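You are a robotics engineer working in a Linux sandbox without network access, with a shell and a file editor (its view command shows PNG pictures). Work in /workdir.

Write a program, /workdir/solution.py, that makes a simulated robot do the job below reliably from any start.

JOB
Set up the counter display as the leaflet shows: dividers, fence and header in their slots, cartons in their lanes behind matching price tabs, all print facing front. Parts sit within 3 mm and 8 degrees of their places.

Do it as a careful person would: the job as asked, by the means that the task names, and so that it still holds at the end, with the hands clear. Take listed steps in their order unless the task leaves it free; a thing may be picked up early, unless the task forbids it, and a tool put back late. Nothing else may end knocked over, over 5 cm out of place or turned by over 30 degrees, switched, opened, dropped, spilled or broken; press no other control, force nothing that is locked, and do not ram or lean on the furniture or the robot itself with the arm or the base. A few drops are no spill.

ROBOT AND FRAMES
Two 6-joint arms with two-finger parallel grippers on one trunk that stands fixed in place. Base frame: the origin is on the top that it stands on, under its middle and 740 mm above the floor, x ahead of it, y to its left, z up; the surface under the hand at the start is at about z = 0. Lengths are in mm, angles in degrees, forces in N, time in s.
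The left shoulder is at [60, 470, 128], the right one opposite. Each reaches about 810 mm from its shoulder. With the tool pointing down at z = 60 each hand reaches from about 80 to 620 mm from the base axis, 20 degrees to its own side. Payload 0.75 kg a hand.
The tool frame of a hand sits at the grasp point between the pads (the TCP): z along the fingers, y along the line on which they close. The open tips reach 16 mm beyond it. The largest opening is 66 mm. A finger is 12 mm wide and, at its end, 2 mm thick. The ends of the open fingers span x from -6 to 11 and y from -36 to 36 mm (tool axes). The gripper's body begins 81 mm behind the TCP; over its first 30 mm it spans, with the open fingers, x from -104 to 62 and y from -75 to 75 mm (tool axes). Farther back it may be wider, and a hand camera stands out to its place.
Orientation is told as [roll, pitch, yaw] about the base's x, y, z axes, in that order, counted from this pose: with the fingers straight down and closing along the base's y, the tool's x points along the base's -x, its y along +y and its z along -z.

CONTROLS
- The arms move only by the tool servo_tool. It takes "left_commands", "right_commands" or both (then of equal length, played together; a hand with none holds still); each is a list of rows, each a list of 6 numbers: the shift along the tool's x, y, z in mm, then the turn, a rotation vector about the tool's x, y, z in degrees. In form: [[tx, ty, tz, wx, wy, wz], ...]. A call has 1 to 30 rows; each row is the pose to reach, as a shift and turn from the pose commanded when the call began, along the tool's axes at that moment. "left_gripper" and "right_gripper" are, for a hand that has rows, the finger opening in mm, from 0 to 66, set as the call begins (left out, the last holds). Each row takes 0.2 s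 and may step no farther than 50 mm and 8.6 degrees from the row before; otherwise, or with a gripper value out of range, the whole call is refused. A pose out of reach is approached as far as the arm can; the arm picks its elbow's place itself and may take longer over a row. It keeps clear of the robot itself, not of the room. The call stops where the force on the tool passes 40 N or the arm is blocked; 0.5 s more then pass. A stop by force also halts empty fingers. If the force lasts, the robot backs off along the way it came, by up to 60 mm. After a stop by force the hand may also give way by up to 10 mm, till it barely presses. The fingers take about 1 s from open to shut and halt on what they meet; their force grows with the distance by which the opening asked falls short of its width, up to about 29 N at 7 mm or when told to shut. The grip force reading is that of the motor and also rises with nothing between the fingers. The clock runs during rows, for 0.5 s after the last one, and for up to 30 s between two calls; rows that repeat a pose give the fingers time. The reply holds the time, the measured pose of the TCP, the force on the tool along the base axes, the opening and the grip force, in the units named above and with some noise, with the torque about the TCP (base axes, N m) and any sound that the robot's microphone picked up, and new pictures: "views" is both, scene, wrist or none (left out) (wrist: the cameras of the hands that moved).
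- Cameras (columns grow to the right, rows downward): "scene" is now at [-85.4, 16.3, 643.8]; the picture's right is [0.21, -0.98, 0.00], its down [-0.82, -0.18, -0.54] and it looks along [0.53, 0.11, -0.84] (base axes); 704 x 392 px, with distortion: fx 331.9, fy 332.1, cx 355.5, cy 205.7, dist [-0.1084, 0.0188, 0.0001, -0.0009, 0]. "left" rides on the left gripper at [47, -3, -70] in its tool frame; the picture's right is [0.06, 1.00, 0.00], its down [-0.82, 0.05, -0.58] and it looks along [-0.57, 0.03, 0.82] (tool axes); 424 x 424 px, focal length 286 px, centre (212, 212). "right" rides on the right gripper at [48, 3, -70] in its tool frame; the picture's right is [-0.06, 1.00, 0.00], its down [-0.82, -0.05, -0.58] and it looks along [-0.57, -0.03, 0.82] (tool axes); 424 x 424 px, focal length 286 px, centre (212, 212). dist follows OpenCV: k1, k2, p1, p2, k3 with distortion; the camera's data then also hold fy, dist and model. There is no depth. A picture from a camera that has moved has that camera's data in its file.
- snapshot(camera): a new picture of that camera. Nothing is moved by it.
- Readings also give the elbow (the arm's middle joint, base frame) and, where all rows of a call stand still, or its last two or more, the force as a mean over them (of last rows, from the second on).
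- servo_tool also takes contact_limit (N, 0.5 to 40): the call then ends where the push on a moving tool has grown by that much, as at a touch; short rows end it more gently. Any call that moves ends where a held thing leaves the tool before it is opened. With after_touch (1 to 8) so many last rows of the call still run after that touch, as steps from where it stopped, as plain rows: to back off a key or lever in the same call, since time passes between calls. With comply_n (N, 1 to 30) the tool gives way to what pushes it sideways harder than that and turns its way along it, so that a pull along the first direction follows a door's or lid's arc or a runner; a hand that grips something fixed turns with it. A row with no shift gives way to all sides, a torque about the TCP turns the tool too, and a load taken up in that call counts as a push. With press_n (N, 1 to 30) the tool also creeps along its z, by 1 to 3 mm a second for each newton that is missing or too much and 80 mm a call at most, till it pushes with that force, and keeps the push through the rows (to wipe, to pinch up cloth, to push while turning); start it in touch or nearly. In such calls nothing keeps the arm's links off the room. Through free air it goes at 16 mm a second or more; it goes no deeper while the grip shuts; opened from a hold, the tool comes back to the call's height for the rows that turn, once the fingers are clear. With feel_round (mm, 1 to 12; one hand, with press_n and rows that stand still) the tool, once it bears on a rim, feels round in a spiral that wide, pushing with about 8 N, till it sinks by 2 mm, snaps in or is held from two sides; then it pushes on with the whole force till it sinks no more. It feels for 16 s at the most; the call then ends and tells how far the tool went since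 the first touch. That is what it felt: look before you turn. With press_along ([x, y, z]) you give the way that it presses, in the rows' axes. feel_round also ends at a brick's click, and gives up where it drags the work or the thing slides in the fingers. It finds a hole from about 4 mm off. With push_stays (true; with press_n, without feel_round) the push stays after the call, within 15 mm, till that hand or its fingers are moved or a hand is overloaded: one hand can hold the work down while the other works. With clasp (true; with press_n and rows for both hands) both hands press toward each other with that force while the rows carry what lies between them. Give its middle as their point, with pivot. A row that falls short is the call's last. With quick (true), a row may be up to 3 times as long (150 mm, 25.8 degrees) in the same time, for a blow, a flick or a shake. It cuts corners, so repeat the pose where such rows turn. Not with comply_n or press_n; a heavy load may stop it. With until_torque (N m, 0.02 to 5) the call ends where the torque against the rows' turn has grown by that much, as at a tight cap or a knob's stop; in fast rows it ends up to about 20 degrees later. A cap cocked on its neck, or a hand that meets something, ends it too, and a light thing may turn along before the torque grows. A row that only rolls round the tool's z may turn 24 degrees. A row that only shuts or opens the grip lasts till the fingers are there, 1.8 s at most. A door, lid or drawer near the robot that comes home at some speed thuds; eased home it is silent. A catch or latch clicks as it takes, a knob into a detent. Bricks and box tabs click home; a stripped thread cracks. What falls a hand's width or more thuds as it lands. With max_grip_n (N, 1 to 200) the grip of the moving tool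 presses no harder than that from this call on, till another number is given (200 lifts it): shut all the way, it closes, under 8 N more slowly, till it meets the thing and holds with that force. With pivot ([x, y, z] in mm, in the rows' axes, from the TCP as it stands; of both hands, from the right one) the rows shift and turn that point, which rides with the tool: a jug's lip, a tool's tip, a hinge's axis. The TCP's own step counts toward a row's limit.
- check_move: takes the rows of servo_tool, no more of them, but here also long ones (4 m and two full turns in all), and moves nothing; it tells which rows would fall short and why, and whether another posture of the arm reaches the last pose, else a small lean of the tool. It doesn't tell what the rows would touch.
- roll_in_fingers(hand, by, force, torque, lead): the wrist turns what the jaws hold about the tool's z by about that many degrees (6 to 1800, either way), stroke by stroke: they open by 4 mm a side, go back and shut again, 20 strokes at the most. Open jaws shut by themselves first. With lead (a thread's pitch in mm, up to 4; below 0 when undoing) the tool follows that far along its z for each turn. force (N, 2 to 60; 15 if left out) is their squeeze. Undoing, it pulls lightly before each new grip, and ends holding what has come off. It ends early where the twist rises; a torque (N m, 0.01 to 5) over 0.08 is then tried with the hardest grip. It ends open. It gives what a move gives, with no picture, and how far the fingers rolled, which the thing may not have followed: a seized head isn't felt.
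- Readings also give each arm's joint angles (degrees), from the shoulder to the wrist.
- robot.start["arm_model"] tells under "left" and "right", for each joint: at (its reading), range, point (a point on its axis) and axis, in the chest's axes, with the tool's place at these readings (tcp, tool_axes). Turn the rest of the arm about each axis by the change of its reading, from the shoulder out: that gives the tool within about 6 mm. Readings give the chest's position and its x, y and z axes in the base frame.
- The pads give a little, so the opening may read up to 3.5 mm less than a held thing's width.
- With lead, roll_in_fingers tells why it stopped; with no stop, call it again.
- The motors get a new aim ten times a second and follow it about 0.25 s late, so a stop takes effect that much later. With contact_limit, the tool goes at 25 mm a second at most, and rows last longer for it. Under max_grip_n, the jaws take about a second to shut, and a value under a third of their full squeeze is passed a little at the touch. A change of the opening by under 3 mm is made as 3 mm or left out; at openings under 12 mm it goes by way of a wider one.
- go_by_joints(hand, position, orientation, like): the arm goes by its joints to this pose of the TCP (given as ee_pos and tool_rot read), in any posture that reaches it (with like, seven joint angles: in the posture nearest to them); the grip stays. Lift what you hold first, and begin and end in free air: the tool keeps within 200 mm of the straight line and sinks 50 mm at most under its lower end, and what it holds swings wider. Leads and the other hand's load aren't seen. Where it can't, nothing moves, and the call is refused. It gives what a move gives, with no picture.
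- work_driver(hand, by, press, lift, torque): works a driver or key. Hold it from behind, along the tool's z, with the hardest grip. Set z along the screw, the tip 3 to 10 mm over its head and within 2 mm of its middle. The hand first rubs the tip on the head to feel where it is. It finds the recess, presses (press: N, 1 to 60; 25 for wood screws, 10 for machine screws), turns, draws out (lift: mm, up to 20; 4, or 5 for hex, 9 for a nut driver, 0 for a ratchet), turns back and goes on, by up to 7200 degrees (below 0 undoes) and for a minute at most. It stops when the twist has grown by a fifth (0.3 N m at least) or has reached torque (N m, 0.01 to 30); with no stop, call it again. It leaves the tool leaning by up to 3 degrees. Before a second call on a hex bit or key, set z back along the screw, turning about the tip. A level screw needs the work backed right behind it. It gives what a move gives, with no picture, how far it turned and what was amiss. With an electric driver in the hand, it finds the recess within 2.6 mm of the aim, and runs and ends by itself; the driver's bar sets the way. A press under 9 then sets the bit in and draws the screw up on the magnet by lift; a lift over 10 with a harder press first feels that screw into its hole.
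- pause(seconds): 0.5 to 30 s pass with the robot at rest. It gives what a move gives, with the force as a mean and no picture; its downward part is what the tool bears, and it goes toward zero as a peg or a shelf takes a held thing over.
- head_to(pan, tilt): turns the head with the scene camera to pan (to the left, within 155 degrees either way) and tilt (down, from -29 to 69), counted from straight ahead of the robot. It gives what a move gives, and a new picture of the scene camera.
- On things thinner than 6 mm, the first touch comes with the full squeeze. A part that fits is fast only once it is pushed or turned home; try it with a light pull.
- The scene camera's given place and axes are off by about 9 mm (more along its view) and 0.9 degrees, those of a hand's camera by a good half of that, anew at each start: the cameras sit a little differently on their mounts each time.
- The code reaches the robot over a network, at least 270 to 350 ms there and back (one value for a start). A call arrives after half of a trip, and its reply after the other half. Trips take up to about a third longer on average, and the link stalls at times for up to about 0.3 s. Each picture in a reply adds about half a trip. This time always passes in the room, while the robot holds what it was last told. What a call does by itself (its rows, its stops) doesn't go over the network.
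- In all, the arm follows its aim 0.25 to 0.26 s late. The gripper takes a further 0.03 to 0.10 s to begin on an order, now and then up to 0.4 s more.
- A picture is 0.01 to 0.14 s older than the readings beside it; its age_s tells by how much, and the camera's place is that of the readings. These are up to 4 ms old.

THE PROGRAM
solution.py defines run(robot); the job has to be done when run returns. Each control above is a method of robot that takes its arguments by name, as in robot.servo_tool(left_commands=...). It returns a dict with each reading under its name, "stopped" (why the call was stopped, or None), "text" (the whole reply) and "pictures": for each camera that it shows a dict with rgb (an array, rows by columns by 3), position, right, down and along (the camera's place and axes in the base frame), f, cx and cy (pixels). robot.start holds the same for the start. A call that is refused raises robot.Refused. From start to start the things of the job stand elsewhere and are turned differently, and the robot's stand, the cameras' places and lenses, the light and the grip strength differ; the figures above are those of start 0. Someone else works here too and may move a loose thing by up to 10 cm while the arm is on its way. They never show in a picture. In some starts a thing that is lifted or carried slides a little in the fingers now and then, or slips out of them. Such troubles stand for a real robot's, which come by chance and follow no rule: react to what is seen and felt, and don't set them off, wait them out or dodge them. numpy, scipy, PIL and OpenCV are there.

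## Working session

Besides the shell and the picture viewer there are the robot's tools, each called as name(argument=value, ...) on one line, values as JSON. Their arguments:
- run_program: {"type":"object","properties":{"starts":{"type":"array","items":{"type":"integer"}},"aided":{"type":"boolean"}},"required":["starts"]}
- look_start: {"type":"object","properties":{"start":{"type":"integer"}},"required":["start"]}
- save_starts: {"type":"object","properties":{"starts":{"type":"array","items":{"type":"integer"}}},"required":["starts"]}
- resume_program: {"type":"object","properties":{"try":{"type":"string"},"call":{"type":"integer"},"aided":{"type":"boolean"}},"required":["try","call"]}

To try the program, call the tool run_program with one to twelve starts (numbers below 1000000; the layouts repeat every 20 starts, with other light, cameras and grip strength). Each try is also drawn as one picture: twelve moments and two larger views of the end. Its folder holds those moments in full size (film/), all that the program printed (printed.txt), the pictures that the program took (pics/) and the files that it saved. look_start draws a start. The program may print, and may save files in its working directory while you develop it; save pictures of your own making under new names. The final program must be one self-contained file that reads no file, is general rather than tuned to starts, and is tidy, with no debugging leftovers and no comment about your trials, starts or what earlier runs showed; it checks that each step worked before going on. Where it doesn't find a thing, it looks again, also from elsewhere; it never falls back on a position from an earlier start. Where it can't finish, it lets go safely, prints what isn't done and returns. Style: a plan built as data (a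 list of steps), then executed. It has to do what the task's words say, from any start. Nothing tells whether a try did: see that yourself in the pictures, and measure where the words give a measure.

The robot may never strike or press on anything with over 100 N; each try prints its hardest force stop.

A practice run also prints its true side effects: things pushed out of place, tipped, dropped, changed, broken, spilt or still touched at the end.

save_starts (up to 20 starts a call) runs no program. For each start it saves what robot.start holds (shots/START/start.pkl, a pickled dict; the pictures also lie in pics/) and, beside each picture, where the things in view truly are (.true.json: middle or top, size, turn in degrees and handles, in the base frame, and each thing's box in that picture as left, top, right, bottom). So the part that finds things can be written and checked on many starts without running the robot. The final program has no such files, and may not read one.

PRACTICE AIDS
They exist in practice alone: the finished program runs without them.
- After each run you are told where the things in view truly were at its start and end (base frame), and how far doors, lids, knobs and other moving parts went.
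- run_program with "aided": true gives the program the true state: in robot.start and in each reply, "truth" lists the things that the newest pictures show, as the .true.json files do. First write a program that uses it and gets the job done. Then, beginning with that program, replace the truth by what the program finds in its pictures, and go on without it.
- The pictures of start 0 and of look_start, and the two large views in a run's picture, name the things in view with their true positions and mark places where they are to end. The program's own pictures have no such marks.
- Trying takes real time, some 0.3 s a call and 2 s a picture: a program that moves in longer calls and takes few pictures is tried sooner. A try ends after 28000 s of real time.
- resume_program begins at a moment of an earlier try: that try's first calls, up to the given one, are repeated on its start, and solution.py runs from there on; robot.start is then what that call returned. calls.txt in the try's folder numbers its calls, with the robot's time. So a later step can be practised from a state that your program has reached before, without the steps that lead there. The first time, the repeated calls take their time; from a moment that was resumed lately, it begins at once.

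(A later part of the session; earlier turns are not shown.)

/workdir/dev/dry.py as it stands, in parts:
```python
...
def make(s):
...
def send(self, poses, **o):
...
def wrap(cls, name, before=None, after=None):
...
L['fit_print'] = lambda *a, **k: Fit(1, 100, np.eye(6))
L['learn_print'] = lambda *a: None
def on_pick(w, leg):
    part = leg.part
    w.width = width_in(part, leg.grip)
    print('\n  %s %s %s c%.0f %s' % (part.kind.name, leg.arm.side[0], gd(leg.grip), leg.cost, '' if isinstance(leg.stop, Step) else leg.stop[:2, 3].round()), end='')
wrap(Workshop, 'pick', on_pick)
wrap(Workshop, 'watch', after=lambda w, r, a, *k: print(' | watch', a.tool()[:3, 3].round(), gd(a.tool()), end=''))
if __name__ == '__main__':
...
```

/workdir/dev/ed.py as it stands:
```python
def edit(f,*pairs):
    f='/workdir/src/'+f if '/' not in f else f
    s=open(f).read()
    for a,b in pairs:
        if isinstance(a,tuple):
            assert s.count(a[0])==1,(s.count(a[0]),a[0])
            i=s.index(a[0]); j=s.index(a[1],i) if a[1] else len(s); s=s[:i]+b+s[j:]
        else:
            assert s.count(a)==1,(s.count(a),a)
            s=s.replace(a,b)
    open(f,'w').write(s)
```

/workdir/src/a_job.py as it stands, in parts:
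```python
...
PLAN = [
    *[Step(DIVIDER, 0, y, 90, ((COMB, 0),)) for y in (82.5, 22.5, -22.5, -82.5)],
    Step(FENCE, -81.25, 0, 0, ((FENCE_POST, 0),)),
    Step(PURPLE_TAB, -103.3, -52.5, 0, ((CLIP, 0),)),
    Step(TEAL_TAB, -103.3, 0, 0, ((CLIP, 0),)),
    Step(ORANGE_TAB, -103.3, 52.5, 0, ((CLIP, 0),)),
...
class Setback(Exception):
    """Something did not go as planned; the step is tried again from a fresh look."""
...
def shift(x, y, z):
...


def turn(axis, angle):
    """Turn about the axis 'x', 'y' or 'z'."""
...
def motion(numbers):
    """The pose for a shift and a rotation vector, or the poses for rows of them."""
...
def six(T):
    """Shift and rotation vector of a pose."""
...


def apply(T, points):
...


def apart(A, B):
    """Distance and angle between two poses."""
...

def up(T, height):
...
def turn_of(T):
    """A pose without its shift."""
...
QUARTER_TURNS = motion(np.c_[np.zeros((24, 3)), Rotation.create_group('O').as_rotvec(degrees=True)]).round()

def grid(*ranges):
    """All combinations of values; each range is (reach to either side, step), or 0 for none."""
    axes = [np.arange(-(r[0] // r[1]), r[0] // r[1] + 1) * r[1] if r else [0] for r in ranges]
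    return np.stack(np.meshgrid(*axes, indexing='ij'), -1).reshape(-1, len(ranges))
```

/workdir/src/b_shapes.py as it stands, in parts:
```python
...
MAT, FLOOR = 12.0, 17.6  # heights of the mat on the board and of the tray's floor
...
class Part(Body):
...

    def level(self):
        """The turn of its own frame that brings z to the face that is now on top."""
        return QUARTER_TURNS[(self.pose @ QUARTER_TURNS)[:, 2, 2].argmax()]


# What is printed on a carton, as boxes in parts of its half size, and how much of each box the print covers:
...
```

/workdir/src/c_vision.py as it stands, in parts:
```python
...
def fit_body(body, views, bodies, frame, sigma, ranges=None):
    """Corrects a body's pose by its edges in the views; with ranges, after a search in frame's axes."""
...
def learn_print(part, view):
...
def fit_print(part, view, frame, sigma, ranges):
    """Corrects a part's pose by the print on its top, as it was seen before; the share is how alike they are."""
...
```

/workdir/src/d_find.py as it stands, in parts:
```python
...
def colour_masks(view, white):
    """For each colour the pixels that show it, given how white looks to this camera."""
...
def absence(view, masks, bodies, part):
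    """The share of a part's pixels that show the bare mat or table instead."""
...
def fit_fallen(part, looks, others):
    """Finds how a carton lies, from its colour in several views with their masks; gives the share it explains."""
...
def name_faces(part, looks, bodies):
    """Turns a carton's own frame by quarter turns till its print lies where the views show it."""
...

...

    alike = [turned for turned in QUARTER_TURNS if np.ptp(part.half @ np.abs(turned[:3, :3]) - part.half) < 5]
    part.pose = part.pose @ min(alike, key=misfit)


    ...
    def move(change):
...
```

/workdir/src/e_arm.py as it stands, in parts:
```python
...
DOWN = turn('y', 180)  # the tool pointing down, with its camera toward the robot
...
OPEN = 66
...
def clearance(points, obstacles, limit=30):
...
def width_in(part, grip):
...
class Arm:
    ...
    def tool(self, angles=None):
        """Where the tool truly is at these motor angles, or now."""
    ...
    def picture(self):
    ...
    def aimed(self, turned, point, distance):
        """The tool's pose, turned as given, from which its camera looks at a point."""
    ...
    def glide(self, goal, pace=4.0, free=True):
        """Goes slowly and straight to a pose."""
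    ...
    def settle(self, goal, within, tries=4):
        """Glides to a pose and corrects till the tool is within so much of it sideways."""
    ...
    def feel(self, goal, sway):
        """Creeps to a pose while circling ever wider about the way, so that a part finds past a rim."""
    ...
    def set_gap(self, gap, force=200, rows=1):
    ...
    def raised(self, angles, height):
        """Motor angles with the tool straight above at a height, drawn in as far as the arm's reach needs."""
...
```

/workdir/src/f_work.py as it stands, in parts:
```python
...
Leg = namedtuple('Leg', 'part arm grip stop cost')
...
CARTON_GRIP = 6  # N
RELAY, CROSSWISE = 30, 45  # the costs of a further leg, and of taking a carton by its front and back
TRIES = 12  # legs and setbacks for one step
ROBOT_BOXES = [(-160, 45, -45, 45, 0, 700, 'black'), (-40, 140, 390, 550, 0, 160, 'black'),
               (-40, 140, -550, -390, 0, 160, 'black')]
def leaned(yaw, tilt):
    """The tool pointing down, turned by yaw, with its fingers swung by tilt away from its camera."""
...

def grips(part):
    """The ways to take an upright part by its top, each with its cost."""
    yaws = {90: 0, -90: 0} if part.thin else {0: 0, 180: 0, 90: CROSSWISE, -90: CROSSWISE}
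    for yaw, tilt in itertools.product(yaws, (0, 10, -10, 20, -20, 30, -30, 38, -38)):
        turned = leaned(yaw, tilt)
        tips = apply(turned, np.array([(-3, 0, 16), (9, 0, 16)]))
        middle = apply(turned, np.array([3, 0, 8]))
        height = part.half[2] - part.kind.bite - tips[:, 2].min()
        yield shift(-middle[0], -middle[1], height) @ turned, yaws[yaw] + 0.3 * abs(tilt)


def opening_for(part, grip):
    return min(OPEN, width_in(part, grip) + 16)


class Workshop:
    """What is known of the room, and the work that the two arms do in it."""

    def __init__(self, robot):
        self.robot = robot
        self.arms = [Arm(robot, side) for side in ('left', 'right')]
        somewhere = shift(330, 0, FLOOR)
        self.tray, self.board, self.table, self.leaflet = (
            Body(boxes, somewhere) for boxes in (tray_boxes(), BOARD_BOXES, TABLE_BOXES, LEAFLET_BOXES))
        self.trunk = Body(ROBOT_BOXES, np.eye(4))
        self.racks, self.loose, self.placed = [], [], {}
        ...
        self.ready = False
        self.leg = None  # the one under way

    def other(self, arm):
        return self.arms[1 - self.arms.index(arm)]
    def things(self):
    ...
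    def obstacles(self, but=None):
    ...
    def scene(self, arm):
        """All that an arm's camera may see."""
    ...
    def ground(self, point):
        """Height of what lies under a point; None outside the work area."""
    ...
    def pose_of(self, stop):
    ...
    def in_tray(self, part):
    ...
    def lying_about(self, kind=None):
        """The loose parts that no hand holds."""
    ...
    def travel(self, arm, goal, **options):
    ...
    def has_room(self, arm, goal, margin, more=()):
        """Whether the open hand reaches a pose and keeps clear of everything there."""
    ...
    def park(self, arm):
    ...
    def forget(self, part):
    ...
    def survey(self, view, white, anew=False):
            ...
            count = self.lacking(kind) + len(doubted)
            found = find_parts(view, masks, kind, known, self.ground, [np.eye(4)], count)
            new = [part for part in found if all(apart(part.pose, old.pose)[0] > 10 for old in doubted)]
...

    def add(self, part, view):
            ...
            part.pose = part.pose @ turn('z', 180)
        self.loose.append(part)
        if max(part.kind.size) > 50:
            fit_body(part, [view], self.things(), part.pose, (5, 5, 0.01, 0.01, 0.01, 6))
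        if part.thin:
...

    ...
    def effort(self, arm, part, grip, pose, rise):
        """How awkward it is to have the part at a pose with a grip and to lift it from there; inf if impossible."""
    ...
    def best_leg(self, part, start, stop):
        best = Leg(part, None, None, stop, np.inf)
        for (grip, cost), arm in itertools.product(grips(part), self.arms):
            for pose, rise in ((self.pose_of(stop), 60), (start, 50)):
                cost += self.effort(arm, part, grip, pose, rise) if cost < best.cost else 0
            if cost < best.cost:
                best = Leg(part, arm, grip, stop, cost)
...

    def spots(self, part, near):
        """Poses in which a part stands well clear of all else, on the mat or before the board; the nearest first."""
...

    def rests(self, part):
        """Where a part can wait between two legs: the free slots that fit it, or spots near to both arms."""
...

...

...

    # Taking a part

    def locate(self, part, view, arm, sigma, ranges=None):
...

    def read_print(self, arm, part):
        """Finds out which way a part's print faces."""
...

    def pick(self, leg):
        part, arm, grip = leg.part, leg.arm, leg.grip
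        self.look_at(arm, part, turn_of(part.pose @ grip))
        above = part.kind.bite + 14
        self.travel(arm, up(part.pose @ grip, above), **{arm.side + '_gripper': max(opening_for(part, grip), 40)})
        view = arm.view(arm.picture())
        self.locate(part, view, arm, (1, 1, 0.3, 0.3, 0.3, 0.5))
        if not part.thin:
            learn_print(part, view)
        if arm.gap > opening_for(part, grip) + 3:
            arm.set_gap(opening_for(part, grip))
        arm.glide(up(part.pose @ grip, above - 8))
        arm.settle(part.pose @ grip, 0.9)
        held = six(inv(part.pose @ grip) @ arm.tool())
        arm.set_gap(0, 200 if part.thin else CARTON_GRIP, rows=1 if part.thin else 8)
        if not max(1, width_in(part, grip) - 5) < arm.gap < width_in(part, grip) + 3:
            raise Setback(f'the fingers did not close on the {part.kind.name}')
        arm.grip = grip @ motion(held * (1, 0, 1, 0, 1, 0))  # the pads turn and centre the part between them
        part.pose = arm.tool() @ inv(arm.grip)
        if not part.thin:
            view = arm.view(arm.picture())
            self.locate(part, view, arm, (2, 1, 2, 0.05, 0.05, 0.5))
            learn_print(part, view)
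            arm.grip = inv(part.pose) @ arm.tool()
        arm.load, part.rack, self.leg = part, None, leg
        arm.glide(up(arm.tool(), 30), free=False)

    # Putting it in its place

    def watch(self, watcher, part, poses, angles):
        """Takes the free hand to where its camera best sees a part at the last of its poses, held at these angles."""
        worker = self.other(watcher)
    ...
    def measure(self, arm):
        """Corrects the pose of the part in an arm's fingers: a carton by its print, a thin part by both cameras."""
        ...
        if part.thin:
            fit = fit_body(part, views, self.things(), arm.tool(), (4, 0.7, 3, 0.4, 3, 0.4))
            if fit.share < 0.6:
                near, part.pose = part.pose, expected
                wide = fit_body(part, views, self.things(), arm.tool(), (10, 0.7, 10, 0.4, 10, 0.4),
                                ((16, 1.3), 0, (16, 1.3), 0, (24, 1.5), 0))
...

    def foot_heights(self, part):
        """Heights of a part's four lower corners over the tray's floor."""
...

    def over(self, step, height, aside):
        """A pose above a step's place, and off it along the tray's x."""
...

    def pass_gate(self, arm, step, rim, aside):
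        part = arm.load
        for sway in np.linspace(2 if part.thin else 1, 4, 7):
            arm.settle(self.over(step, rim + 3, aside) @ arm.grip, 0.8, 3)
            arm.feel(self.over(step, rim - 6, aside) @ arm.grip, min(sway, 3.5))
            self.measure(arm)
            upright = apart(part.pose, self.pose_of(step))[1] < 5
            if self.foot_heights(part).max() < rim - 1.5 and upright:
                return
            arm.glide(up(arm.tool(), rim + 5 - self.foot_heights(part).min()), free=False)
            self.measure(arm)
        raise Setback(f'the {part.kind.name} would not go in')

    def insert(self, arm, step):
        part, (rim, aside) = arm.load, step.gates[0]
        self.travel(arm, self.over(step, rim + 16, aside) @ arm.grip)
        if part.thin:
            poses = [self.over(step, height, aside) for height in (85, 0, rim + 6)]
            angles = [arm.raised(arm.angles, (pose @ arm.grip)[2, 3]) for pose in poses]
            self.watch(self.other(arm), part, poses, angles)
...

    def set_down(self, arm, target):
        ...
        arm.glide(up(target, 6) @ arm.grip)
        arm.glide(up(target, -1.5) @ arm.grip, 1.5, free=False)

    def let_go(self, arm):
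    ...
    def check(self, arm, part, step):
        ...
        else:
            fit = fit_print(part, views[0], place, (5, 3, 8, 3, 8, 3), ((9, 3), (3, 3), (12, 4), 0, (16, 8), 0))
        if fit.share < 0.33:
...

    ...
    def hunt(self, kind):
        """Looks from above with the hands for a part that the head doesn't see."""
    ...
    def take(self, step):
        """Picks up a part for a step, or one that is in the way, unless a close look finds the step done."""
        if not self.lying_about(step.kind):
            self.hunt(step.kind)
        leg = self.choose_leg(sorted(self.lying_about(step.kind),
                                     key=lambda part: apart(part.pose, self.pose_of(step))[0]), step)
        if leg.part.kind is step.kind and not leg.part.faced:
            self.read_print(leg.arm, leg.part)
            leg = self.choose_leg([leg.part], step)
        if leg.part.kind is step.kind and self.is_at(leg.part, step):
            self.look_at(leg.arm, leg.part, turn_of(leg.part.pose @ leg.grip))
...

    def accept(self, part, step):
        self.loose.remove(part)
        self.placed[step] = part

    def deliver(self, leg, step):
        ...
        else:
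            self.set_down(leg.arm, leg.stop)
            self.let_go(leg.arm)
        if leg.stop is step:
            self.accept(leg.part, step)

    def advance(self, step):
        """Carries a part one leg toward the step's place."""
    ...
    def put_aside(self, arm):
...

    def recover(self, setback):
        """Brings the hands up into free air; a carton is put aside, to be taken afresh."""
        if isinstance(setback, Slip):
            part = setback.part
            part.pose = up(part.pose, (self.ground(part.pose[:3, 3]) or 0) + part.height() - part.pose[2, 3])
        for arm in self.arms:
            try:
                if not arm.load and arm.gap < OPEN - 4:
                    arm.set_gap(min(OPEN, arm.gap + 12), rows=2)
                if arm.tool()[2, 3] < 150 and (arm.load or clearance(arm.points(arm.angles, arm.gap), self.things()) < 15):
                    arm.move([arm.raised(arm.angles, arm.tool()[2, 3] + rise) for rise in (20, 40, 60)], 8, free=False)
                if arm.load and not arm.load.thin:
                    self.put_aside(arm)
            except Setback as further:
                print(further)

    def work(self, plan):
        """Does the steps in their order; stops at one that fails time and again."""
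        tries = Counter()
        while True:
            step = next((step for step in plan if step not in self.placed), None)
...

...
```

```bash
cd /workdir/dev; python - <<'E'
from ed import edit
edit('d_find.py',("np.ptp(part.half @ np.abs(turned[:3, :3]) - part.half) < 5]","norm(part.half @ np.abs(turned[:3, :3]) - part.half) < 4]"))
edit('f_work.py',
("""RELAY, CROSSWISE = 30, 45  # the costs of a further leg, and of taking a carton by its front and back
TRIES = 12  # legs and setbacks for one step
""","""# The costs of a further leg, of taking a carton by its front and back, and of leaving it a quarter turn off upright.
RELAY, CROSSWISE, LYING = 30, 45, 150
TRIES = 16  # legs and setbacks for one step
# By how much a thin part is aimed off its slot, across and along, in one try after the other.
NUDGES = ((0, 0), (0, 0), (1, 0), (-1, 0), (0, -1.5), (0, 1.5), (1, -1.5), (-1, 1.5), (1, 1.5), (-1, -1.5))
"""),
(("def grips(part):","def opening_for"),'''def grips(part):
    """The ways to take a part by the face that is on top, each with its cost."""
    level = part.level()
    top = part.half @ np.abs(level[:3, 2])
    yaws = {90: 0, -90: 0} if part.thin else {0: 0, 180: 0, 90: CROSSWISE, -90: CROSSWISE}
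    for yaw, tilt, sign in itertools.product(yaws, (0, 10, 20, 30, 38, 45, 52), (1, -1)):
        turned = leaned(yaw, sign * tilt)
        tips = apply(turned, np.array([(-3, 0, 16), (9, 0, 16)]))
        middle = apply(turned, np.array([3, 0, 8]))
        height = top - part.kind.bite - tips[:, 2].min()
        yield level @ shift(-middle[0], -middle[1], height) @ turned, yaws[yaw] + 0.3 * tilt + 2 * max(0, tilt - 38)


def shows_print(part, grip):
    """Whether the hand's camera looks down on the print on a carton's top in this grip."""
    return not part.thin and grip[2, 2] < -0.7 and grip[2, 0] > -0.4


def backed(tool, distance):
    """A pose above a tool's, as straight above as it can be without a shift along the line on which it closes."""
    way = (0, 0, 1) - tool[:3, 1] * tool[2, 1]
    return shift(*distance * way / norm(way)) @ tool


'''),
("        self.leg = None  # the one under way\n","        self.leg = None  # the one under way\n        self.setbacks = 0  # in the present step\n"),
("self.ground, [np.eye(4)], count)","self.ground, count)"),
("""        self.loose.append(part)
        if max(""","""        self.loose.append(part)
        part.doubted = self.ready and not part.thin
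        if max("""),
("""        for (grip, cost), arm in itertools.product(grips(part), self.arms):
            for pose, rise in""","""        for (grip, cost), arm in itertools.product(grips(part), self.arms):
            if isinstance(stop, Step) and not (part.thin or shows_print(part, grip)):
                continue
            for pose, rise in"""),
(("    def spots(self, part, near):","    def rests(self"),'''    def spots(self, part, near, posture=np.eye(4)):
        """Poses in which a part rests well clear of all else, on the mat or before the board; the nearest first."""
        others = [body for body in self.obstacles(part) if body not in (self.table, self.board)]
        corners = apply(posture, part.corners)
        for spot in sorted(grid((200, 10), (440, 20), 0) + (320, 0, 0), key=lambda spot: norm(spot[:2] - near)):
            heights = {self.ground(spot + corner * 1.25) for corner in corners}
            if heights == {MAT} or (heights == {0} and spot[0] < self.board.pose[0, 3] and abs(spot[1]) < 250):
                pose = shift(*spot[:2], heights.pop() + corners[:, 2].max()) @ posture
                if clearance(apply(pose, part.shell), others, 30) >= 30:
                    yield pose

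'''),
(("    # Taking a part\n","    def read_print"),'''    def righting_leg(self, part):
        """A leg that sets a fallen carton down on a free spot, as nearly upright as one grip allows."""
        @lru_cache(maxsize=None)
        def rests(index):
            return list(itertools.islice(self.spots(part, (190, 0), QUARTER_TURNS[index]), 0, 120, 15))

        best = Leg(part, None, None, None, np.inf)
        for (grip, cost), arm in itertools.product(grips(part), self.arms):
            cost += self.effort(arm, part, grip, part.pose, 50)
            for index, posture in enumerate(QUARTER_TURNS):
                least = cost + LYING * (1 - posture[2, 2]) + RELAY * posture[0, 2]  # best with its top to the robot
                for rest in rests(index) if least < best.cost and (posture @ grip)[2, 2] < -0.6 else []:
                    total = least + self.effort(arm, part, grip, rest, 50)
                    if total < best.cost and max(apart(rest, part.pose)) > 20:
                        best = Leg(part, arm, grip, rest, total)
        if not best.arm:
            raise Setback(f'no way to grip the fallen {part.kind.name}')
        return best

    # Taking a part

    def locate(self, part, view, arm, sigma, ranges=None):
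        """Corrects a loose part's pose by a view, and tells whether the view shows it well enough for that."""
        before, frame = part.pose, part.pose @ part.level()
        if part.prints:
            fit = fit_print(part, view, frame, sigma, [r and (r[0], 2.5 * r[1]) for r in ranges or (0,) * 6])
        else:
            fit = fit_body(part, [view], self.scene(arm), frame, sigma, ranges)
        seen = fit.share > (0.4 if ranges else 0.33) and fit.count >= 15
        part.pose = part.pose if seen else before
        if part.rack:
            part.rack.pose = part.pose
        return seen

    def lose(self, part):
        """Gives up a part's pose; the next look around finds it anew."""
        self.forget(part)
        raise Setback(f'the {part.kind.name} is not where it was')

    def look_at(self, arm, part, turned):
        """Goes to where a camera has a good view of a part, and corrects the part's pose by it."""
        self.park(self.other(arm))
        top = part.pose[:3, 3] + (0, 0, max(part.height() - 12, 0))
        nearest = max(150, 1.15 * max(part.kind.size[:2]))
        goals = (arm.aimed(turned @ turn('y', -lean) @ turn('x', roll), top, nearest + more)
                 for lean in (0, -12, 12, -24, 24, -36, -48) for more in (0, 30, 60, 100, -20)
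                 for roll in ((18, -18) if part.thin else (0,)))
        goals = list(itertools.islice((goal for goal in goals if self.has_room(arm, goal, 20)), 3))
        if not goals:
            raise Setback(f'no view of the {part.kind.name}')
        self.travel(arm, goals[self.setbacks % len(goals)], **{arm.side + '_gripper': OPEN})
        view = arm.view(arm.picture())
        spin = (3, 1) if max(part.kind.size) > 100 else (40, 4)
        sigma = (10, 10, 0.5, 0.5, 2.5 if part.thin else 0.5, 10)  # a thin part leans in its slot
        if not self.locate(part, view, arm, sigma, ((12, 1.2), (12, 1.2), 0, 0, 0, spin)):
            self.lose(part)
        return view

    def inspect(self, part):
        """Finds out how a carton lies that may have toppled, from all the sides that the cameras reach."""
        looks, middle = {}, part.pose[:3, 3]
        for arm in sorted(self.arms, key=lambda arm: middle[1] * arm.inward):
            for yaw in range(-150, 180, 60):
                goals = (arm.aimed(leaned(yaw, tilt), middle, distance) for tilt in (10, -5, -20) for distance in (250, 210))
                goal = None if yaw in looks else next((goal for goal in goals if self.has_room(arm, goal, 40)), None)
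                if goal is not None:
                    self.park(self.other(arm))
                    self.travel(arm, goal, margin=35, **{arm.side + '_gripper': OPEN})
                    view = arm.view(arm.picture())
                    looks[yaw] = view, colour_masks(view, arm.white)
        if len(looks) < 2 or fit_fallen(part, looks.values(), [body for body in self.things() if body is not part]) < 0.5:
            self.lose(part)
        name_faces(part, looks.values(), self.things())
        part.doubted, part.faced, part.prints = False, True, None
        level = part.pose @ part.level()
        if level[2, 2] > 0.985 and abs(self.sink(part)) < 8:  # it rests flat
            part.pose = shift(*level[:3, 3]) @ turn('z', np.degrees(np.arctan2(level[1, 0], level[0, 0]))) @ part.level().T
            part.pose = up(part.pose, -self.sink(part))

    def sink(self, part):
        """How far a part is above the ground."""
        return part.pose[2, 3] - part.height() - (self.ground(part.pose[:3, 3]) or 0)

    def has_fallen(self, part):
        return not part.thin and (part.pose[2, 2] < 0.985 or self.sink(part) > 8)

'''),
(("    def pick(self, leg):","    # Putting it in its place"),'''    def pick(self, leg):
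        part, arm, grip = leg.part, leg.arm, leg.grip
        if not shows_print(part, grip):
            part.prints = None
        self.look_at(arm, part, turn_of(part.pose @ grip))
        above, opening = part.kind.bite + 14, min(OPEN, width_in(part, grip) + 16)
        self.travel(arm, backed(part.pose @ grip, above), **{arm.side + '_gripper': max(opening, 40)})
        view = arm.view(arm.picture())
        if not self.locate(part, view, arm, (1, 1, 0.3, 0.3, 0.3, 0.5)):
            if not part.thin or absence(view, colour_masks(view, arm.white), self.things(), part) > 0.3:
                self.lose(part)
        if shows_print(part, grip):
            learn_print(part, view)
        if arm.gap > opening + 3:
            arm.set_gap(opening)
        arm.glide(backed(part.pose @ grip, above - 8))
        arm.settle(part.pose @ grip, 0.9)
        held = six(inv(part.pose @ grip) @ arm.tool())
        arm.set_gap(0, 200 if part.thin else CARTON_GRIP, rows=1 if part.thin else 8)
        if not max(1, width_in(part, grip) - 5) < arm.gap < width_in(part, grip) + 3:
            part.doubted = not part.thin
            raise Setback(f'the fingers did not close on the {part.kind.name}')
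        part.pose = arm.tool() @ inv(grip @ motion(held * (1, 0, 1, 0, 1, 0)))  # the pads turn it and centre it
        if part.prints:
            view = arm.view(arm.picture())
            self.locate(part, view, arm, (2, 1, 2, 0.05, 0.05, 0.5))
            learn_print(part, view)
        arm.load, arm.grip, part.rack, self.leg = part, inv(part.pose) @ arm.tool(), None, leg
        arm.glide(up(arm.tool(), 30), free=False)

'''),
("def opening_for(part, grip):\n    return min(OPEN, width_in(part, grip) + 16)\n\n\n",""),
("fit = fit_body(part, views, self.things(), arm.tool(), (4, 0.7, 3, 0.4, 3, 0.4))","fit = fit_body(part, views, self.things(), arm.tool(), (4, 0.7, 3, 0.2, 3, 0.3))"),
("(10, 0.7, 10, 0.4, 10, 0.4),","(10, 0.7, 10, 0.2, 10, 0.3),"),
(("    def foot_heights(self, part):","    def over(self"),'''    def end_heights(self, part):
        """Heights over the tray's floor of the lowest corners at a part's -y end and at its +y end."""
        heights = apply(inv(self.tray.pose) @ part.pose, part.corners)[:, 2].reshape(2, 2, 2)
        return heights.min((0, 2))

'''),
(("    def pass_gate(self","    def insert(self"),'''    def pass_gate(self, arm, step, rim, aside):
        """Eases the held part down past a rim; where only one end went in, the other one follows from there."""
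        part, caught = arm.load, 0
        for attempt, (across, along) in enumerate(NUDGES):
            grip = shift(across, caught or along, 0) @ arm.grip if part.thin else arm.grip
            if not caught:
                arm.settle(self.over(step, rim + 3, aside) @ grip, 0.8, 3)
            arm.feel(self.over(step, rim - 6, aside) @ grip, min(3, (2 if part.thin else 1) + 0.3 * attempt))
            self.measure(arm)
            ends = self.end_heights(part)
            if ends.max() < rim - 1.5 and apart(part.pose, self.pose_of(step))[1] < 6:
                return
            caught = np.sign(ends[0] - ends[1]) if part.thin and ends.min() < rim - 5 and attempt % 5 < 4 else 0
            if not caught:
                arm.glide(up(arm.tool(), rim + 5 - ends.min()), free=False)
                self.measure(arm)
        raise Setback(f'the {part.kind.name} would not go in')

'''),
("""fit = fit_print(part, views[0], place, (5, 3, 8, 3, 8, 3), ((9, 3), (3, 3), (12, 4), 0, (16, 8), 0))""",
 """fit = fit_print(part, views[0], place, (5, 3, 8, 0.2, 0.2, 3), ((9, 3), (6, 3), (12, 4), 0, 0, 0))"""),
("""        if not self.lying_about(step.kind):
            self.hunt(step.kind)
        leg = self""","""        if not self.lying_about(step.kind):
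            self.hunt(step.kind)
        for part in self.lying_about():
            if part.doubted:
                self.inspect(part)
        for part in filter(self.has_fallen, self.lying_about()):
            return self.pick(self.righting_leg(part))
        leg = self"""),
("""            self.set_down(leg.arm, leg.stop)
            self.let_go(leg.arm)
        if leg.stop""","""            self.set_down(leg.arm, leg.stop)
            self.let_go(leg.arm)
        if leg.stop"""),
("""        arm.glide(up(target, -1.5) @ arm.grip, 1.5, free=False)
""","""        arm.glide(up(target, -1.5) @ arm.grip, 1.5, free=False)
"""),
(("    def recover(self, setback):","    def work(self"),'''    def recover(self, setback):
        """Brings the hands straight up into free air; a carton is put aside, to be taken afresh."""
        self.setbacks += 1
        if isinstance(setback, Slip):
            part = setback.part
            part.pose, part.doubted = up(part.pose, -self.sink(part)), not part.thin
        for arm in self.arms:
            try:
                if not arm.load and arm.gap < OPEN - 4:
                    arm.set_gap(min(OPEN, arm.gap + 12), rows=2)
                if arm.tool()[2, 3] < 200:
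                    arm.move([arm.raised(arm.angles, arm.tool()[2, 3] + rise) for rise in (20, 40, 60)], 8, free=False)
                if arm.load and not arm.load.thin:
                    self.put_aside(arm)
            except Slip as slip:
                self.recover(slip)
            except Setback as further:
                print(further)

'''),
("""        self.placed[step] = part
""","""        self.placed[step], self.setbacks = part, 0
"""),
)
E
grep -n "def put_aside" -A9 ../src/f_work.py; grep -n "def set_down" -A10 ../src/f_work.py
```

```text
625:    def put_aside(self, arm):
626-        part = arm.load
627-        spots = (spot @ turn('z', yaw) for spot in self.spots(part, part.pose[:2, 3]) for yaw in (0, 90, -90, 180))
628-        spot = next((spot for spot in spots if self.effort(arm, part, arm.grip, spot, 30) < np.inf), None)
629-        if spot is not None:
630-            self.set_down(arm, spot)
631-        self.let_go(arm)
632-
633-    def recover(self, setback):
634-        """Brings the hands straight up into free air; a carton is put aside, to be taken afresh."""
537:    def set_down(self, arm, target):
538-        self.travel(arm, up(target, 25) @ arm.grip)
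539-        if arm.load.prints:
540-            with suppress(Setback):
541-                self.measure(arm)
542-        arm.glide(up(target, 6) @ arm.grip)
543-        arm.glide(up(target, -1.5) @ arm.grip, 1.5, free=False)
544-
545-    def let_go(self, arm):
546-        part, arm.load = arm.load, None
547-        arm.set_gap(min(OPEN, width_in(part, arm.grip) + 12), rows=2)
```

```bash
cd /workdir/dev; python - <<'E'
from ed import edit
edit('f_work.py',
("""        spots = (spot @ turn('z', yaw) for spot in self.spots(part, part.pose[:2, 3]) for yaw in (0, 90, -90, 180))
""","""        spots = (spot for yaw in (0, 90, -90, 180)
                 for spot in itertools.islice(self.spots(part, part.pose[:2, 3], turn('z', yaw) @ part.level().T), 60))
"""),
("""            return self.pick(self.righting_leg(part))
""","""            self.pick(self.righting_leg(part))
            part.doubted = True
            return
"""))
edit('/workdir/dev/dry.py',("L['learn_print'] = lambda *a: None\n","L['learn_print'] = lambda part, v: setattr(part, 'prints', 1)\nWorkshop.inspect = lambda w, p: setattr(p, 'doubted', False)\n"),
("    print('\\n  %s %s %s c%.0f %s' % (part.kind.name,","    print(' | %s %s %s c%.0f %s' % (part.kind.name[:3],"),
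("wrap(Workshop, 'watch', after","0 and wrap(Workshop, 'watch', after"))
E
(python dry.py 0 13 3 > /tmp/d1 2>&1 &  python dry.py 12 5 17 > /tmp/d2 2>&1; wait); cat /tmp/d1 /tmp/d2
```

```text
layout 0 | div r y90 t38 c21  | div r y-90 t-20 c6  | div r y-90 t-20 c6  | div r y-90 t-20 c8  | fen r y90 t-0 c11  | pur l y-90 t-0 c22  | tea l y-90 t-0 c21  | ora l y-90 t10 c39  | tea l y-180 t38 c23  | tea l y-0 t-20 c19  | tea l y-0 t-20 c24  | peg l y-0 t-0 c10  | peg l y-0 t-0 c10  | peg l y-0 t-0 c11  | str l y-0 t-20 c6  | str l y-0 t-0 c0  | hea r y90 t-30 c9 
  placed 17
  arm-arm 19 rows 3817 cpu 13

layout 13 | div r y90 t38 c28  | div r y-90 t-20 c9  | div r y-90 t-10 c5  | div r y-90 t-10 c5  | fen r y90 t-0 c11  | pur l y-90 t-10 c26  | tea l y-90 t-0 c20  | ora l y-90 t-0 c22  | tea l y-180 t38 c29  | tea l y-180 t30 c21  | tea l y-180 t20 c39  | peg l y-0 t-0 c12  | peg l y-0 t-0 c10  | peg l y-0 t-0 c10  | str l y-0 t-20 c11  | str l y-0 t-10 c5  | hea r y90 t-38 c11 
  placed 17
  arm-arm 29 rows 3875 cpu 13

layout 3 | div r y-90 t-30 c9  | div r y-90 t-20 c6  | div r y-90 t-20 c6  | div r y-90 t-20 c7  | fen r y90 t-0 c12  | pur l y-90 t-20 c43  | tea l y-90 t-10 c26  | ora l y-90 t-0 c20  | tea l y-0 t-0 c40 [170.   0.] | tea r y-0 t-0 c10  | tea l y-0 t-0 c40 [170.   0.] | tea r y-0 t-0 c10  | tea l y-0 t-0 c40 [170.   0.] | tea r y-0 t-0 c10  | peg l y-0 t-20 c18  | peg l y-0 t-0 c10  | peg l y-0 t-10 c14  | str l y-180 t38 c20  | str l y-180 t38 c15  | hea r y90 t-30 c9 
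  placed 17
  arm-arm 20 rows 4248 cpu 17

layout 12 | div r y-90 t-10 c5  | div r y-90 t-10 c5  | div r y-90 t-10 c5  | div r y-90 t-10 c5  | fen r y90 t-0 c14  | pur r y90 t-10 c28  | tea l y-90 t-20 c39  | ora l y-90 t-10 c26  | tea l y-0 t-0 c40 [170.   0.] | tea r y-0 t-0 c10  | tea l y-0 t-0 c40 [170.   0.] | tea r y-0 t-0 c10  | tea l y-0 t-0 c40 [170.   0.] | tea r y-0 t-0 c10  | peg l y-180 t38 c27  | peg l y-180 t30 c20  | peg l y-0 t-20 c42  | str l y-0 t-0 c30 [160.   0.] | str r y-0 t-0 c0  | str l y-0 t-0 c30 [160.   0.] | str r y-0 t-0 c0  | hea r y90 t-20 c6 
  placed 17
  arm-arm 23 rows 4481 cpu 19

layout 5 | div r y-90 t-30 c9  | div r y-90 t-20 c6  | div r y-90 t-20 c6  | div r y-90 t-20 c7  | fen r y90 t-0 c12  | pur l y-90 t-20 c33  | tea l y-90 t-10 c26  | ora l y-90 t-0 c20  | tea l y-0 t-0 c40 [170.   0.] | tea r y-0 t-0 c10  | tea l y-0 t-0 c40 [170.   0.] | tea r y-0 t-0 c10  | tea l y-0 t-0 c40 [170.   0.] | tea r y-0 t-0 c10  | peg l y-180 t20 c18  | peg l y-0 t-0 c10  | peg l y-0 t-10 c14  | str l y-180 t38 c20  | str l y-180 t38 c15  | hea r y90 t-30 c9 
  placed 17
  arm-arm 20 rows 4244 cpu 17

layout 17 | div r y90 t38 c28  | div r y-90 t-20 c9  | div r y-90 t-20 c6  | div r y-90 t-20 c6  | fen r y90 t-0 c11  | pur l y-90 t-10 c26  | tea l y-90 t-0 c20  | ora l y-90 t-0 c22  | tea l y-180 t38 c29  | tea l y-180 t30 c21  | tea l y-180 t38 c26  | peg l y-0 t-0 c12  | peg l y-0 t-0 c10  | peg l y-0 t-0 c10  | str l y-0 t-20 c11  | str l y-0 t-10 c5  | hea r y90 t-38 c11 
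  placed 17
  arm-arm 29 rows 3901 cpu 12
```

```bash
cd /workdir/dev; cat > dryfall.py <<'E'
from dry import *
import dry
rng=np.random.default_rng(int(sys.argv[1]))
for trial in range(int(sys.argv[2])):
    s=int(rng.choice([0,13,3,12])); W=dry.W=make(s); W.rows=0; W.ready=True; t=time.time()
    for a in W.arms: a.send([shift(260, -420 * a.inward, 240) @ DOWN])
    teal=rng.random()<0.3; n=14 if teal else int(rng.choice([8,9,11]))
    for st in PLAN[:n]:
        p=W.lying_about(st.kind)[-1]; p.pose=W.pose_of(st); W.accept(p,st)
    st=PLAN[n]; p=W.lying_about(st.kind)[-1]
    while True:
        Q=QUARTER_TURNS[rng.integers(24)]
        if Q[2,2]>0.9: continue
        lane=rng.random()<0.3
        if lane: p.pose=W.tray.pose@shift(rng.uniform(-40,40),rng.choice([-52.5,0,52.5]),0)@Q
        else: p.pose=shift(rng.uniform(150,470),rng.uniform(-120,330),0)@turn('z',rng.uniform(0,360))@Q
        p.pose=up(p.pose,-W.sink(p)+0.1)
        if clearance(apply(p.pose,p.shell),W.obstacles(p),5)>0 and (lane or not W.in_tray(p)): break
    print('\nL%d'%s,p.kind.name[:4],'lane' if lane else '',p.pose[:3,3].round(),'top',p.pose[:3,2].round(1),end='')
    for k in range(5):
        if not W.has_fallen(p): break
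        try: W.advance(st)
        except Setback as e: print(' !',e,end=''); W.recover(e)
    print(' ->','FALLEN' if W.has_fallen(p) else 'ok','%.0fs'%(time.time()-t),end='')
E
(python dryfall.py 1 12 > /tmp/d1 2>&1 &  python dryfall.py 2 12 > /tmp/d2 2>&1; wait); cat /tmp/d1 /tmp/d2 | cut -c1-250
```

```text
L13 tea   [159. 219.  20.] top [-0.2  1.   0. ] | tea l y-0 t-0 c120 [160.   0.] | tea l y-0 t-0 c120 [130.  20.] | tea l y-0 t-0 c120 [160.   0.] | tea r y-0 t0 c120 [130.  20.] | tea l y-0 t-0 c120 [160.   0.] -> FALLEN 6s
L13 tea  lane [355.   5.  45.] top [-1.  0.  0.] | tea r y90 t-52 c39 [ 160. -160.] ! no clear way for the right arm | tea r y90 t-52 c39 [ 160. -160.] ! no clear way for the right arm | tea r y90 t-52 c39 [ 160. -160.] ! no clear way for the right a
L13 peg   [233. 258.  39.] top [ 0.1 -1.   0. ] | peg l y-90 t-52 c29 [310. 180.] -> ok 1s
L12 peg  lane [306. -42.  47.] top [ 0.  0. -1.] | peg r y-180 t-45 c178 [120.  40.] | peg l y-0 t90 c165 [160.   0.] | peg r y-0 t0 c120 [130.  20.] | peg r y-0 t0 c120 [160.   0.] | peg r y-0 t0 c120 [130.  20.] -> FALLEN 7s
L3 tea  lane [323.   8.  37.] top [1. 0. 0.] | tea l y-180 t-0 c135 [160.   0.] | tea r y-0 t0 c120 [130.  20.] | tea l y-180 t-0 c120 [160.   0.] | tea l y-180 t-0 c120 [130.  20.] | tea l y-180 t-0 c120 [160.   0.] -> FALLEN 6s
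L3 peg  lane [344. -45.  47.] top [ 0.  0. -1.] | peg l y0 t-38 c159 [130.  20.] | peg r y-0 t0 c120 [160.   0.] | peg r y-0 t0 c120 [130.  20.] | peg r y-0 t0 c120 [160.   0.] | peg r y-0 t0 c120 [130.  20.] -> FALLEN 8s
L12 tea  lane [371. -42.  37.] top [1. 0. 0.] | tea r y-0 t0 c133 [160.   0.] | tea r y-0 t0 c120 [130.  20.] | tea r y-0 t0 c120 [160.   0.] | tea r y-0 t0 c120 [130.  20.] | tea l y-180 t-0 c120 [160.   0.] -> FALLEN 6s
L13 tea   [207.  58.  39.] top [-0.  1.  0.] | tea l y-90 t-52 c35 [140. 180.] -> ok 1s
L13 stra lane [356.   5.  47.] top [1. 0. 0.] | str l y-0 t0 c131 [380. 240.] | str l y-180 t52 c56 [310. 180.] -> ok 3s
L12 tea   [213. 328.  20.] top [ 1. -0.  0.] | tea l y-0 t-52 c81 [160. 180.] -> ok 2s
L13 stra  [296. 144.  60.] top [ 0.  0. -1.] | str r y-180 t52 c186 [ 120. -120.] | str r y-0 t0 c120 [140.   0.] ! no clear way for the right arm | str r y-0 t0 c120 [140.   0.] ! no clear way for the right arm | str r y-0 t0 c120 [140.   0.] ! no c
L13 tea   [250. 140.  39.] top [ 1.  -0.2  0. ] | tea l y-90 t45 c65 [130. 120.] -> ok 2s
L12 stra  [460. 187.  60.] top [ 0.  0. -1.] | str l y-180 t-38 c149 [140.  80.] | str l y-180 t-0 c120 [140.   0.] | str r y-0 t0 c120 [ 120. -120.] ! no clear way for the right armno clear way for the right arm
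 | str r y-0 t0 c120 [140.   0.] ! no clear way for the right arm -> FALLEN 6s
L13 stra  [435. 229.  32.] top [-0.4  0.9  0. ] | str l y90 t90 c120 [140.   0.] | str l y90 t90 c120 [140.  80.] | str l y90 t90 c120 [140.   0.] | str l y90 t90 c120 [140.  80.] | str l y90 t90 c120 [140.   0.] -> FALLEN 4s
L13 tea   [422. 170.  39.] top [ 0.8 -0.6  0. ] | tea l y90 t-90 c120 [140. 120.] | tea l y90 t-90 c120 [140. 180.] | tea l y90 t-52 c22 [140. 180.] ! no clear way for the left armno clear way for the left arm
 -> ok 5s
L12 peg   [372.  33.  32.] top [-1.  -0.1  0. ] | peg r y-180 t-52 c76 [320.  80.] -> ok 2s
L0 stra  [311. 302.  42.] top [1. 0. 0.] | str l y-0 t0 c122 [280. 360.] | str l y-0 t52 c73 [260. 180.] -> ok 4s
L0 tea  lane [279.   5.  45.] top [ 0. -1.  0.] | tea r y90 t90 c120 [ 190. -240.] | tea r y-90 t-45 c36 [120. 240.] ! no clear way for the right arm | tea r y-90 t-45 c36 [120. 240.] ! no clear way for the right arm | tea r y-90 t-45 c36 [120. 240.]
L12 tea  lane [306. -95.  47.] top [ 0.  0. -1.] | tea r y-180 t-45 c169 [120.  40.] | tea l y-0 t90 c165 [160.   0.] | tea r y-0 t0 c120 [130.  20.] | tea r y-0 t0 c120 [160.   0.] | tea r y-0 t0 c120 [130.  20.] -> FALLEN 7s
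L12 stra  [267. 116.  60.] top [ 0.  0. -1.] | str l y0 t-38 c149 [140.  80.] | str l y-0 t-0 c120 [140.   0.] | str r y-0 t0 c120 [ 120. -120.] ! no clear way for the right armno clear way for the right arm
 | str r y-0 t0 c120 [140.   0.] ! no clear way for the right arm -> FALLEN 6s
L12 stra  [273.  81.  60.] top [ 0.  0. -1.] | str l y-180 t-38 c160 [140.  80.] | str l y-180 t-0 c120 [140.   0.] | str r y-0 t0 c120 [ 120. -120.] ! no clear way for the right armno clear way for the right arm
 | str r y-0 t0 c120 [140.   0.] ! no clear way for the right arm -> FALLEN 7s
L12 peg   [216.  -4.  41.] top [ 0.  0. -1.] | peg r y0 t-38 c213 [ 120. -140.] ! no clear way for the right armno clear way for the right arm
 | peg r y-180 t45 c84 [320.  80.] -> ok 6s
L12 tea  lane [343. -42.  45.] top [1. 0. 0.] | tea r y90 t-90 c137 [ 160. -160.] | tea r y90 t-52 c21 [ 160. -160.] ! no clear way for the right arm | tea r y90 t-52 c39 [ 160. -160.] -> ok 5s
L12 tea  lane [326. -42.  45.] top [1. 0. 0.] | tea r y90 t-90 c137 [ 160. -160.] | tea r y90 t-52 c21 [ 160. -160.] ! no clear way for the right arm | tea r y90 t-52 c39 [ 160. -160.] -> ok 5s
```

```bash
cd /workdir/dev; python - <<'E'
from ed import edit
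edit('a_job.py',("def grid(*ranges):","""def levelling(T):
    \"\"\"The quarter turn of a pose's own frame that brings its z nearest to upright.\"\"\"
    return QUARTER_TURNS[(T @ QUARTER_TURNS)[:, 2, 2].argmax()]


def grid(*ranges):"""))
edit('b_shapes.py',("""
    def level(self):
        \"\"\"The turn of its own frame that brings z to the face that is now on top.\"\"\"
        return QUARTER_TURNS[(self.pose @ QUARTER_TURNS)[:, 2, 2].argmax()]
""",""))
edit('f_work.py',
("""def grips(part):
    \"\"\"The ways to take a part by the face that is on top, each with its cost.\"\"\"
    level = part.level()
""","""def grips(part, pose):
    \"\"\"The ways to take a part by the face that is on top in a pose, each with its cost.\"\"\"
    level = levelling(pose)
"""),
("RELAY, CROSSWISE, LYING = 30, 45, 150","RELAY, CROSSWISE = 30, 45"),
("# The costs of a further leg, of taking a carton by its front and back, and of leaving it a quarter turn off upright.\n",""),
("RELAY, CROSSWISE = 30, 45","RELAY, CROSSWISE = 30, 45  # the costs of a further leg, and of taking a carton by its front and back"),
("""        for (grip, cost), arm in itertools.product(grips(part), self.arms):
            if isinstance(stop, Step) and not (part.thin or shows_print(part, grip)):
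                continue
            for pose, rise in ((self.pose_of(stop), 60), (start, 50)):
""","""        end = self.pose_of(stop)
        for (grip, cost), arm in itertools.product(grips(part, start), self.arms):
            if (end @ grip)[2, 2] > -0.6 or isinstance(stop, Step) and not (part.thin or shows_print(part, grip)):
                continue
            for pose, rise in ((end, 60), (start, 50)):
"""),
(("    def righting_leg(self, part):","    # Taking a part"),'''    def righting_leg(self, part):
        """A leg that stands a fallen carton up on a free spot, or else lays it where another leg can do that."""
        def legs(start, places, postures):
            for place, posture in itertools.product(places, postures):
                height = np.abs(posture[2, :3]) @ part.half - part.half[2]
                yield self.best_leg(part, start, up(place, height) @ posture)

        def cheapest(options):
            return min(filter(None, options), key=lambda leg: leg.cost, default=None)

        def with_onward(leg):
            place = up(shift(*leg.stop[:3, 3]), part.half[2] - np.abs(leg.stop[2, :3]) @ part.half)
            onward = cheapest(legs(leg.stop, [place], upright))
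            return leg._replace(cost=leg.cost + (onward.cost if onward else 500))

        places = [place for near in RIGHTING_PLACES for place in itertools.islice(self.spots(part, near, 55), 1)]
        upright, lying, overturned = (QUARTER_TURNS[QUARTER_TURNS[:, 2, 2] == z] for z in (1, 0, -1))
        leg = (cheapest(legs(part.pose, places, upright))
               or cheapest(map(with_onward, filter(None, legs(part.pose, places, lying))))
               or cheapest(legs(part.pose, places, overturned)))
        if not leg:
            raise Setback(f'no way to grip the fallen {part.kind.name}')
        return leg

'''),
(("    def spots(self, part, near","    def rests(self"),'''    def spots(self, part, near, margin=30):
        """Poses in which a part stands well clear of all else, on the mat or before the board; the nearest first."""
        others = [body for body in self.obstacles(part) if body not in (self.table, self.board)]
        for spot in sorted(grid((200, 10), (440, 20), 0) + (320, 0, 0), key=lambda spot: norm(spot[:2] - near)):
            heights = {self.ground(spot + corner * margin / 24) for corner in part.corners}
            if heights == {MAT} or (heights == {0} and spot[0] < self.board.pose[0, 3] and abs(spot[1]) < 250):
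                pose = shift(*spot[:2], heights.pop() + part.half[2])
                if clearance(apply(pose, part.shell), others, margin) >= margin:
                    yield pose

'''),
("TRIES = 16","RIGHTING_PLACES = ((170, 0), (200, 170), (200, -170), (330, 250), (330, -250))\nTRIES = 16"),
("part.pose @ part.level()\n        if part.prints","part.pose @ levelling(part.pose)\n        if part.prints"),
("level = part.pose @ part.level()\n","level = part.pose @ levelling(part.pose)\n"),
("@ part.level().T\n            part.pose = up","@ levelling(part.pose).T\n            part.pose = up"),
)
E
grep -n "level()" ../src/*.py
```

```text
../src/f_work.py:635:                 for spot in itertools.islice(self.spots(part, part.pose[:2, 3], turn('z', yaw) @ part.level().T), 60))
```

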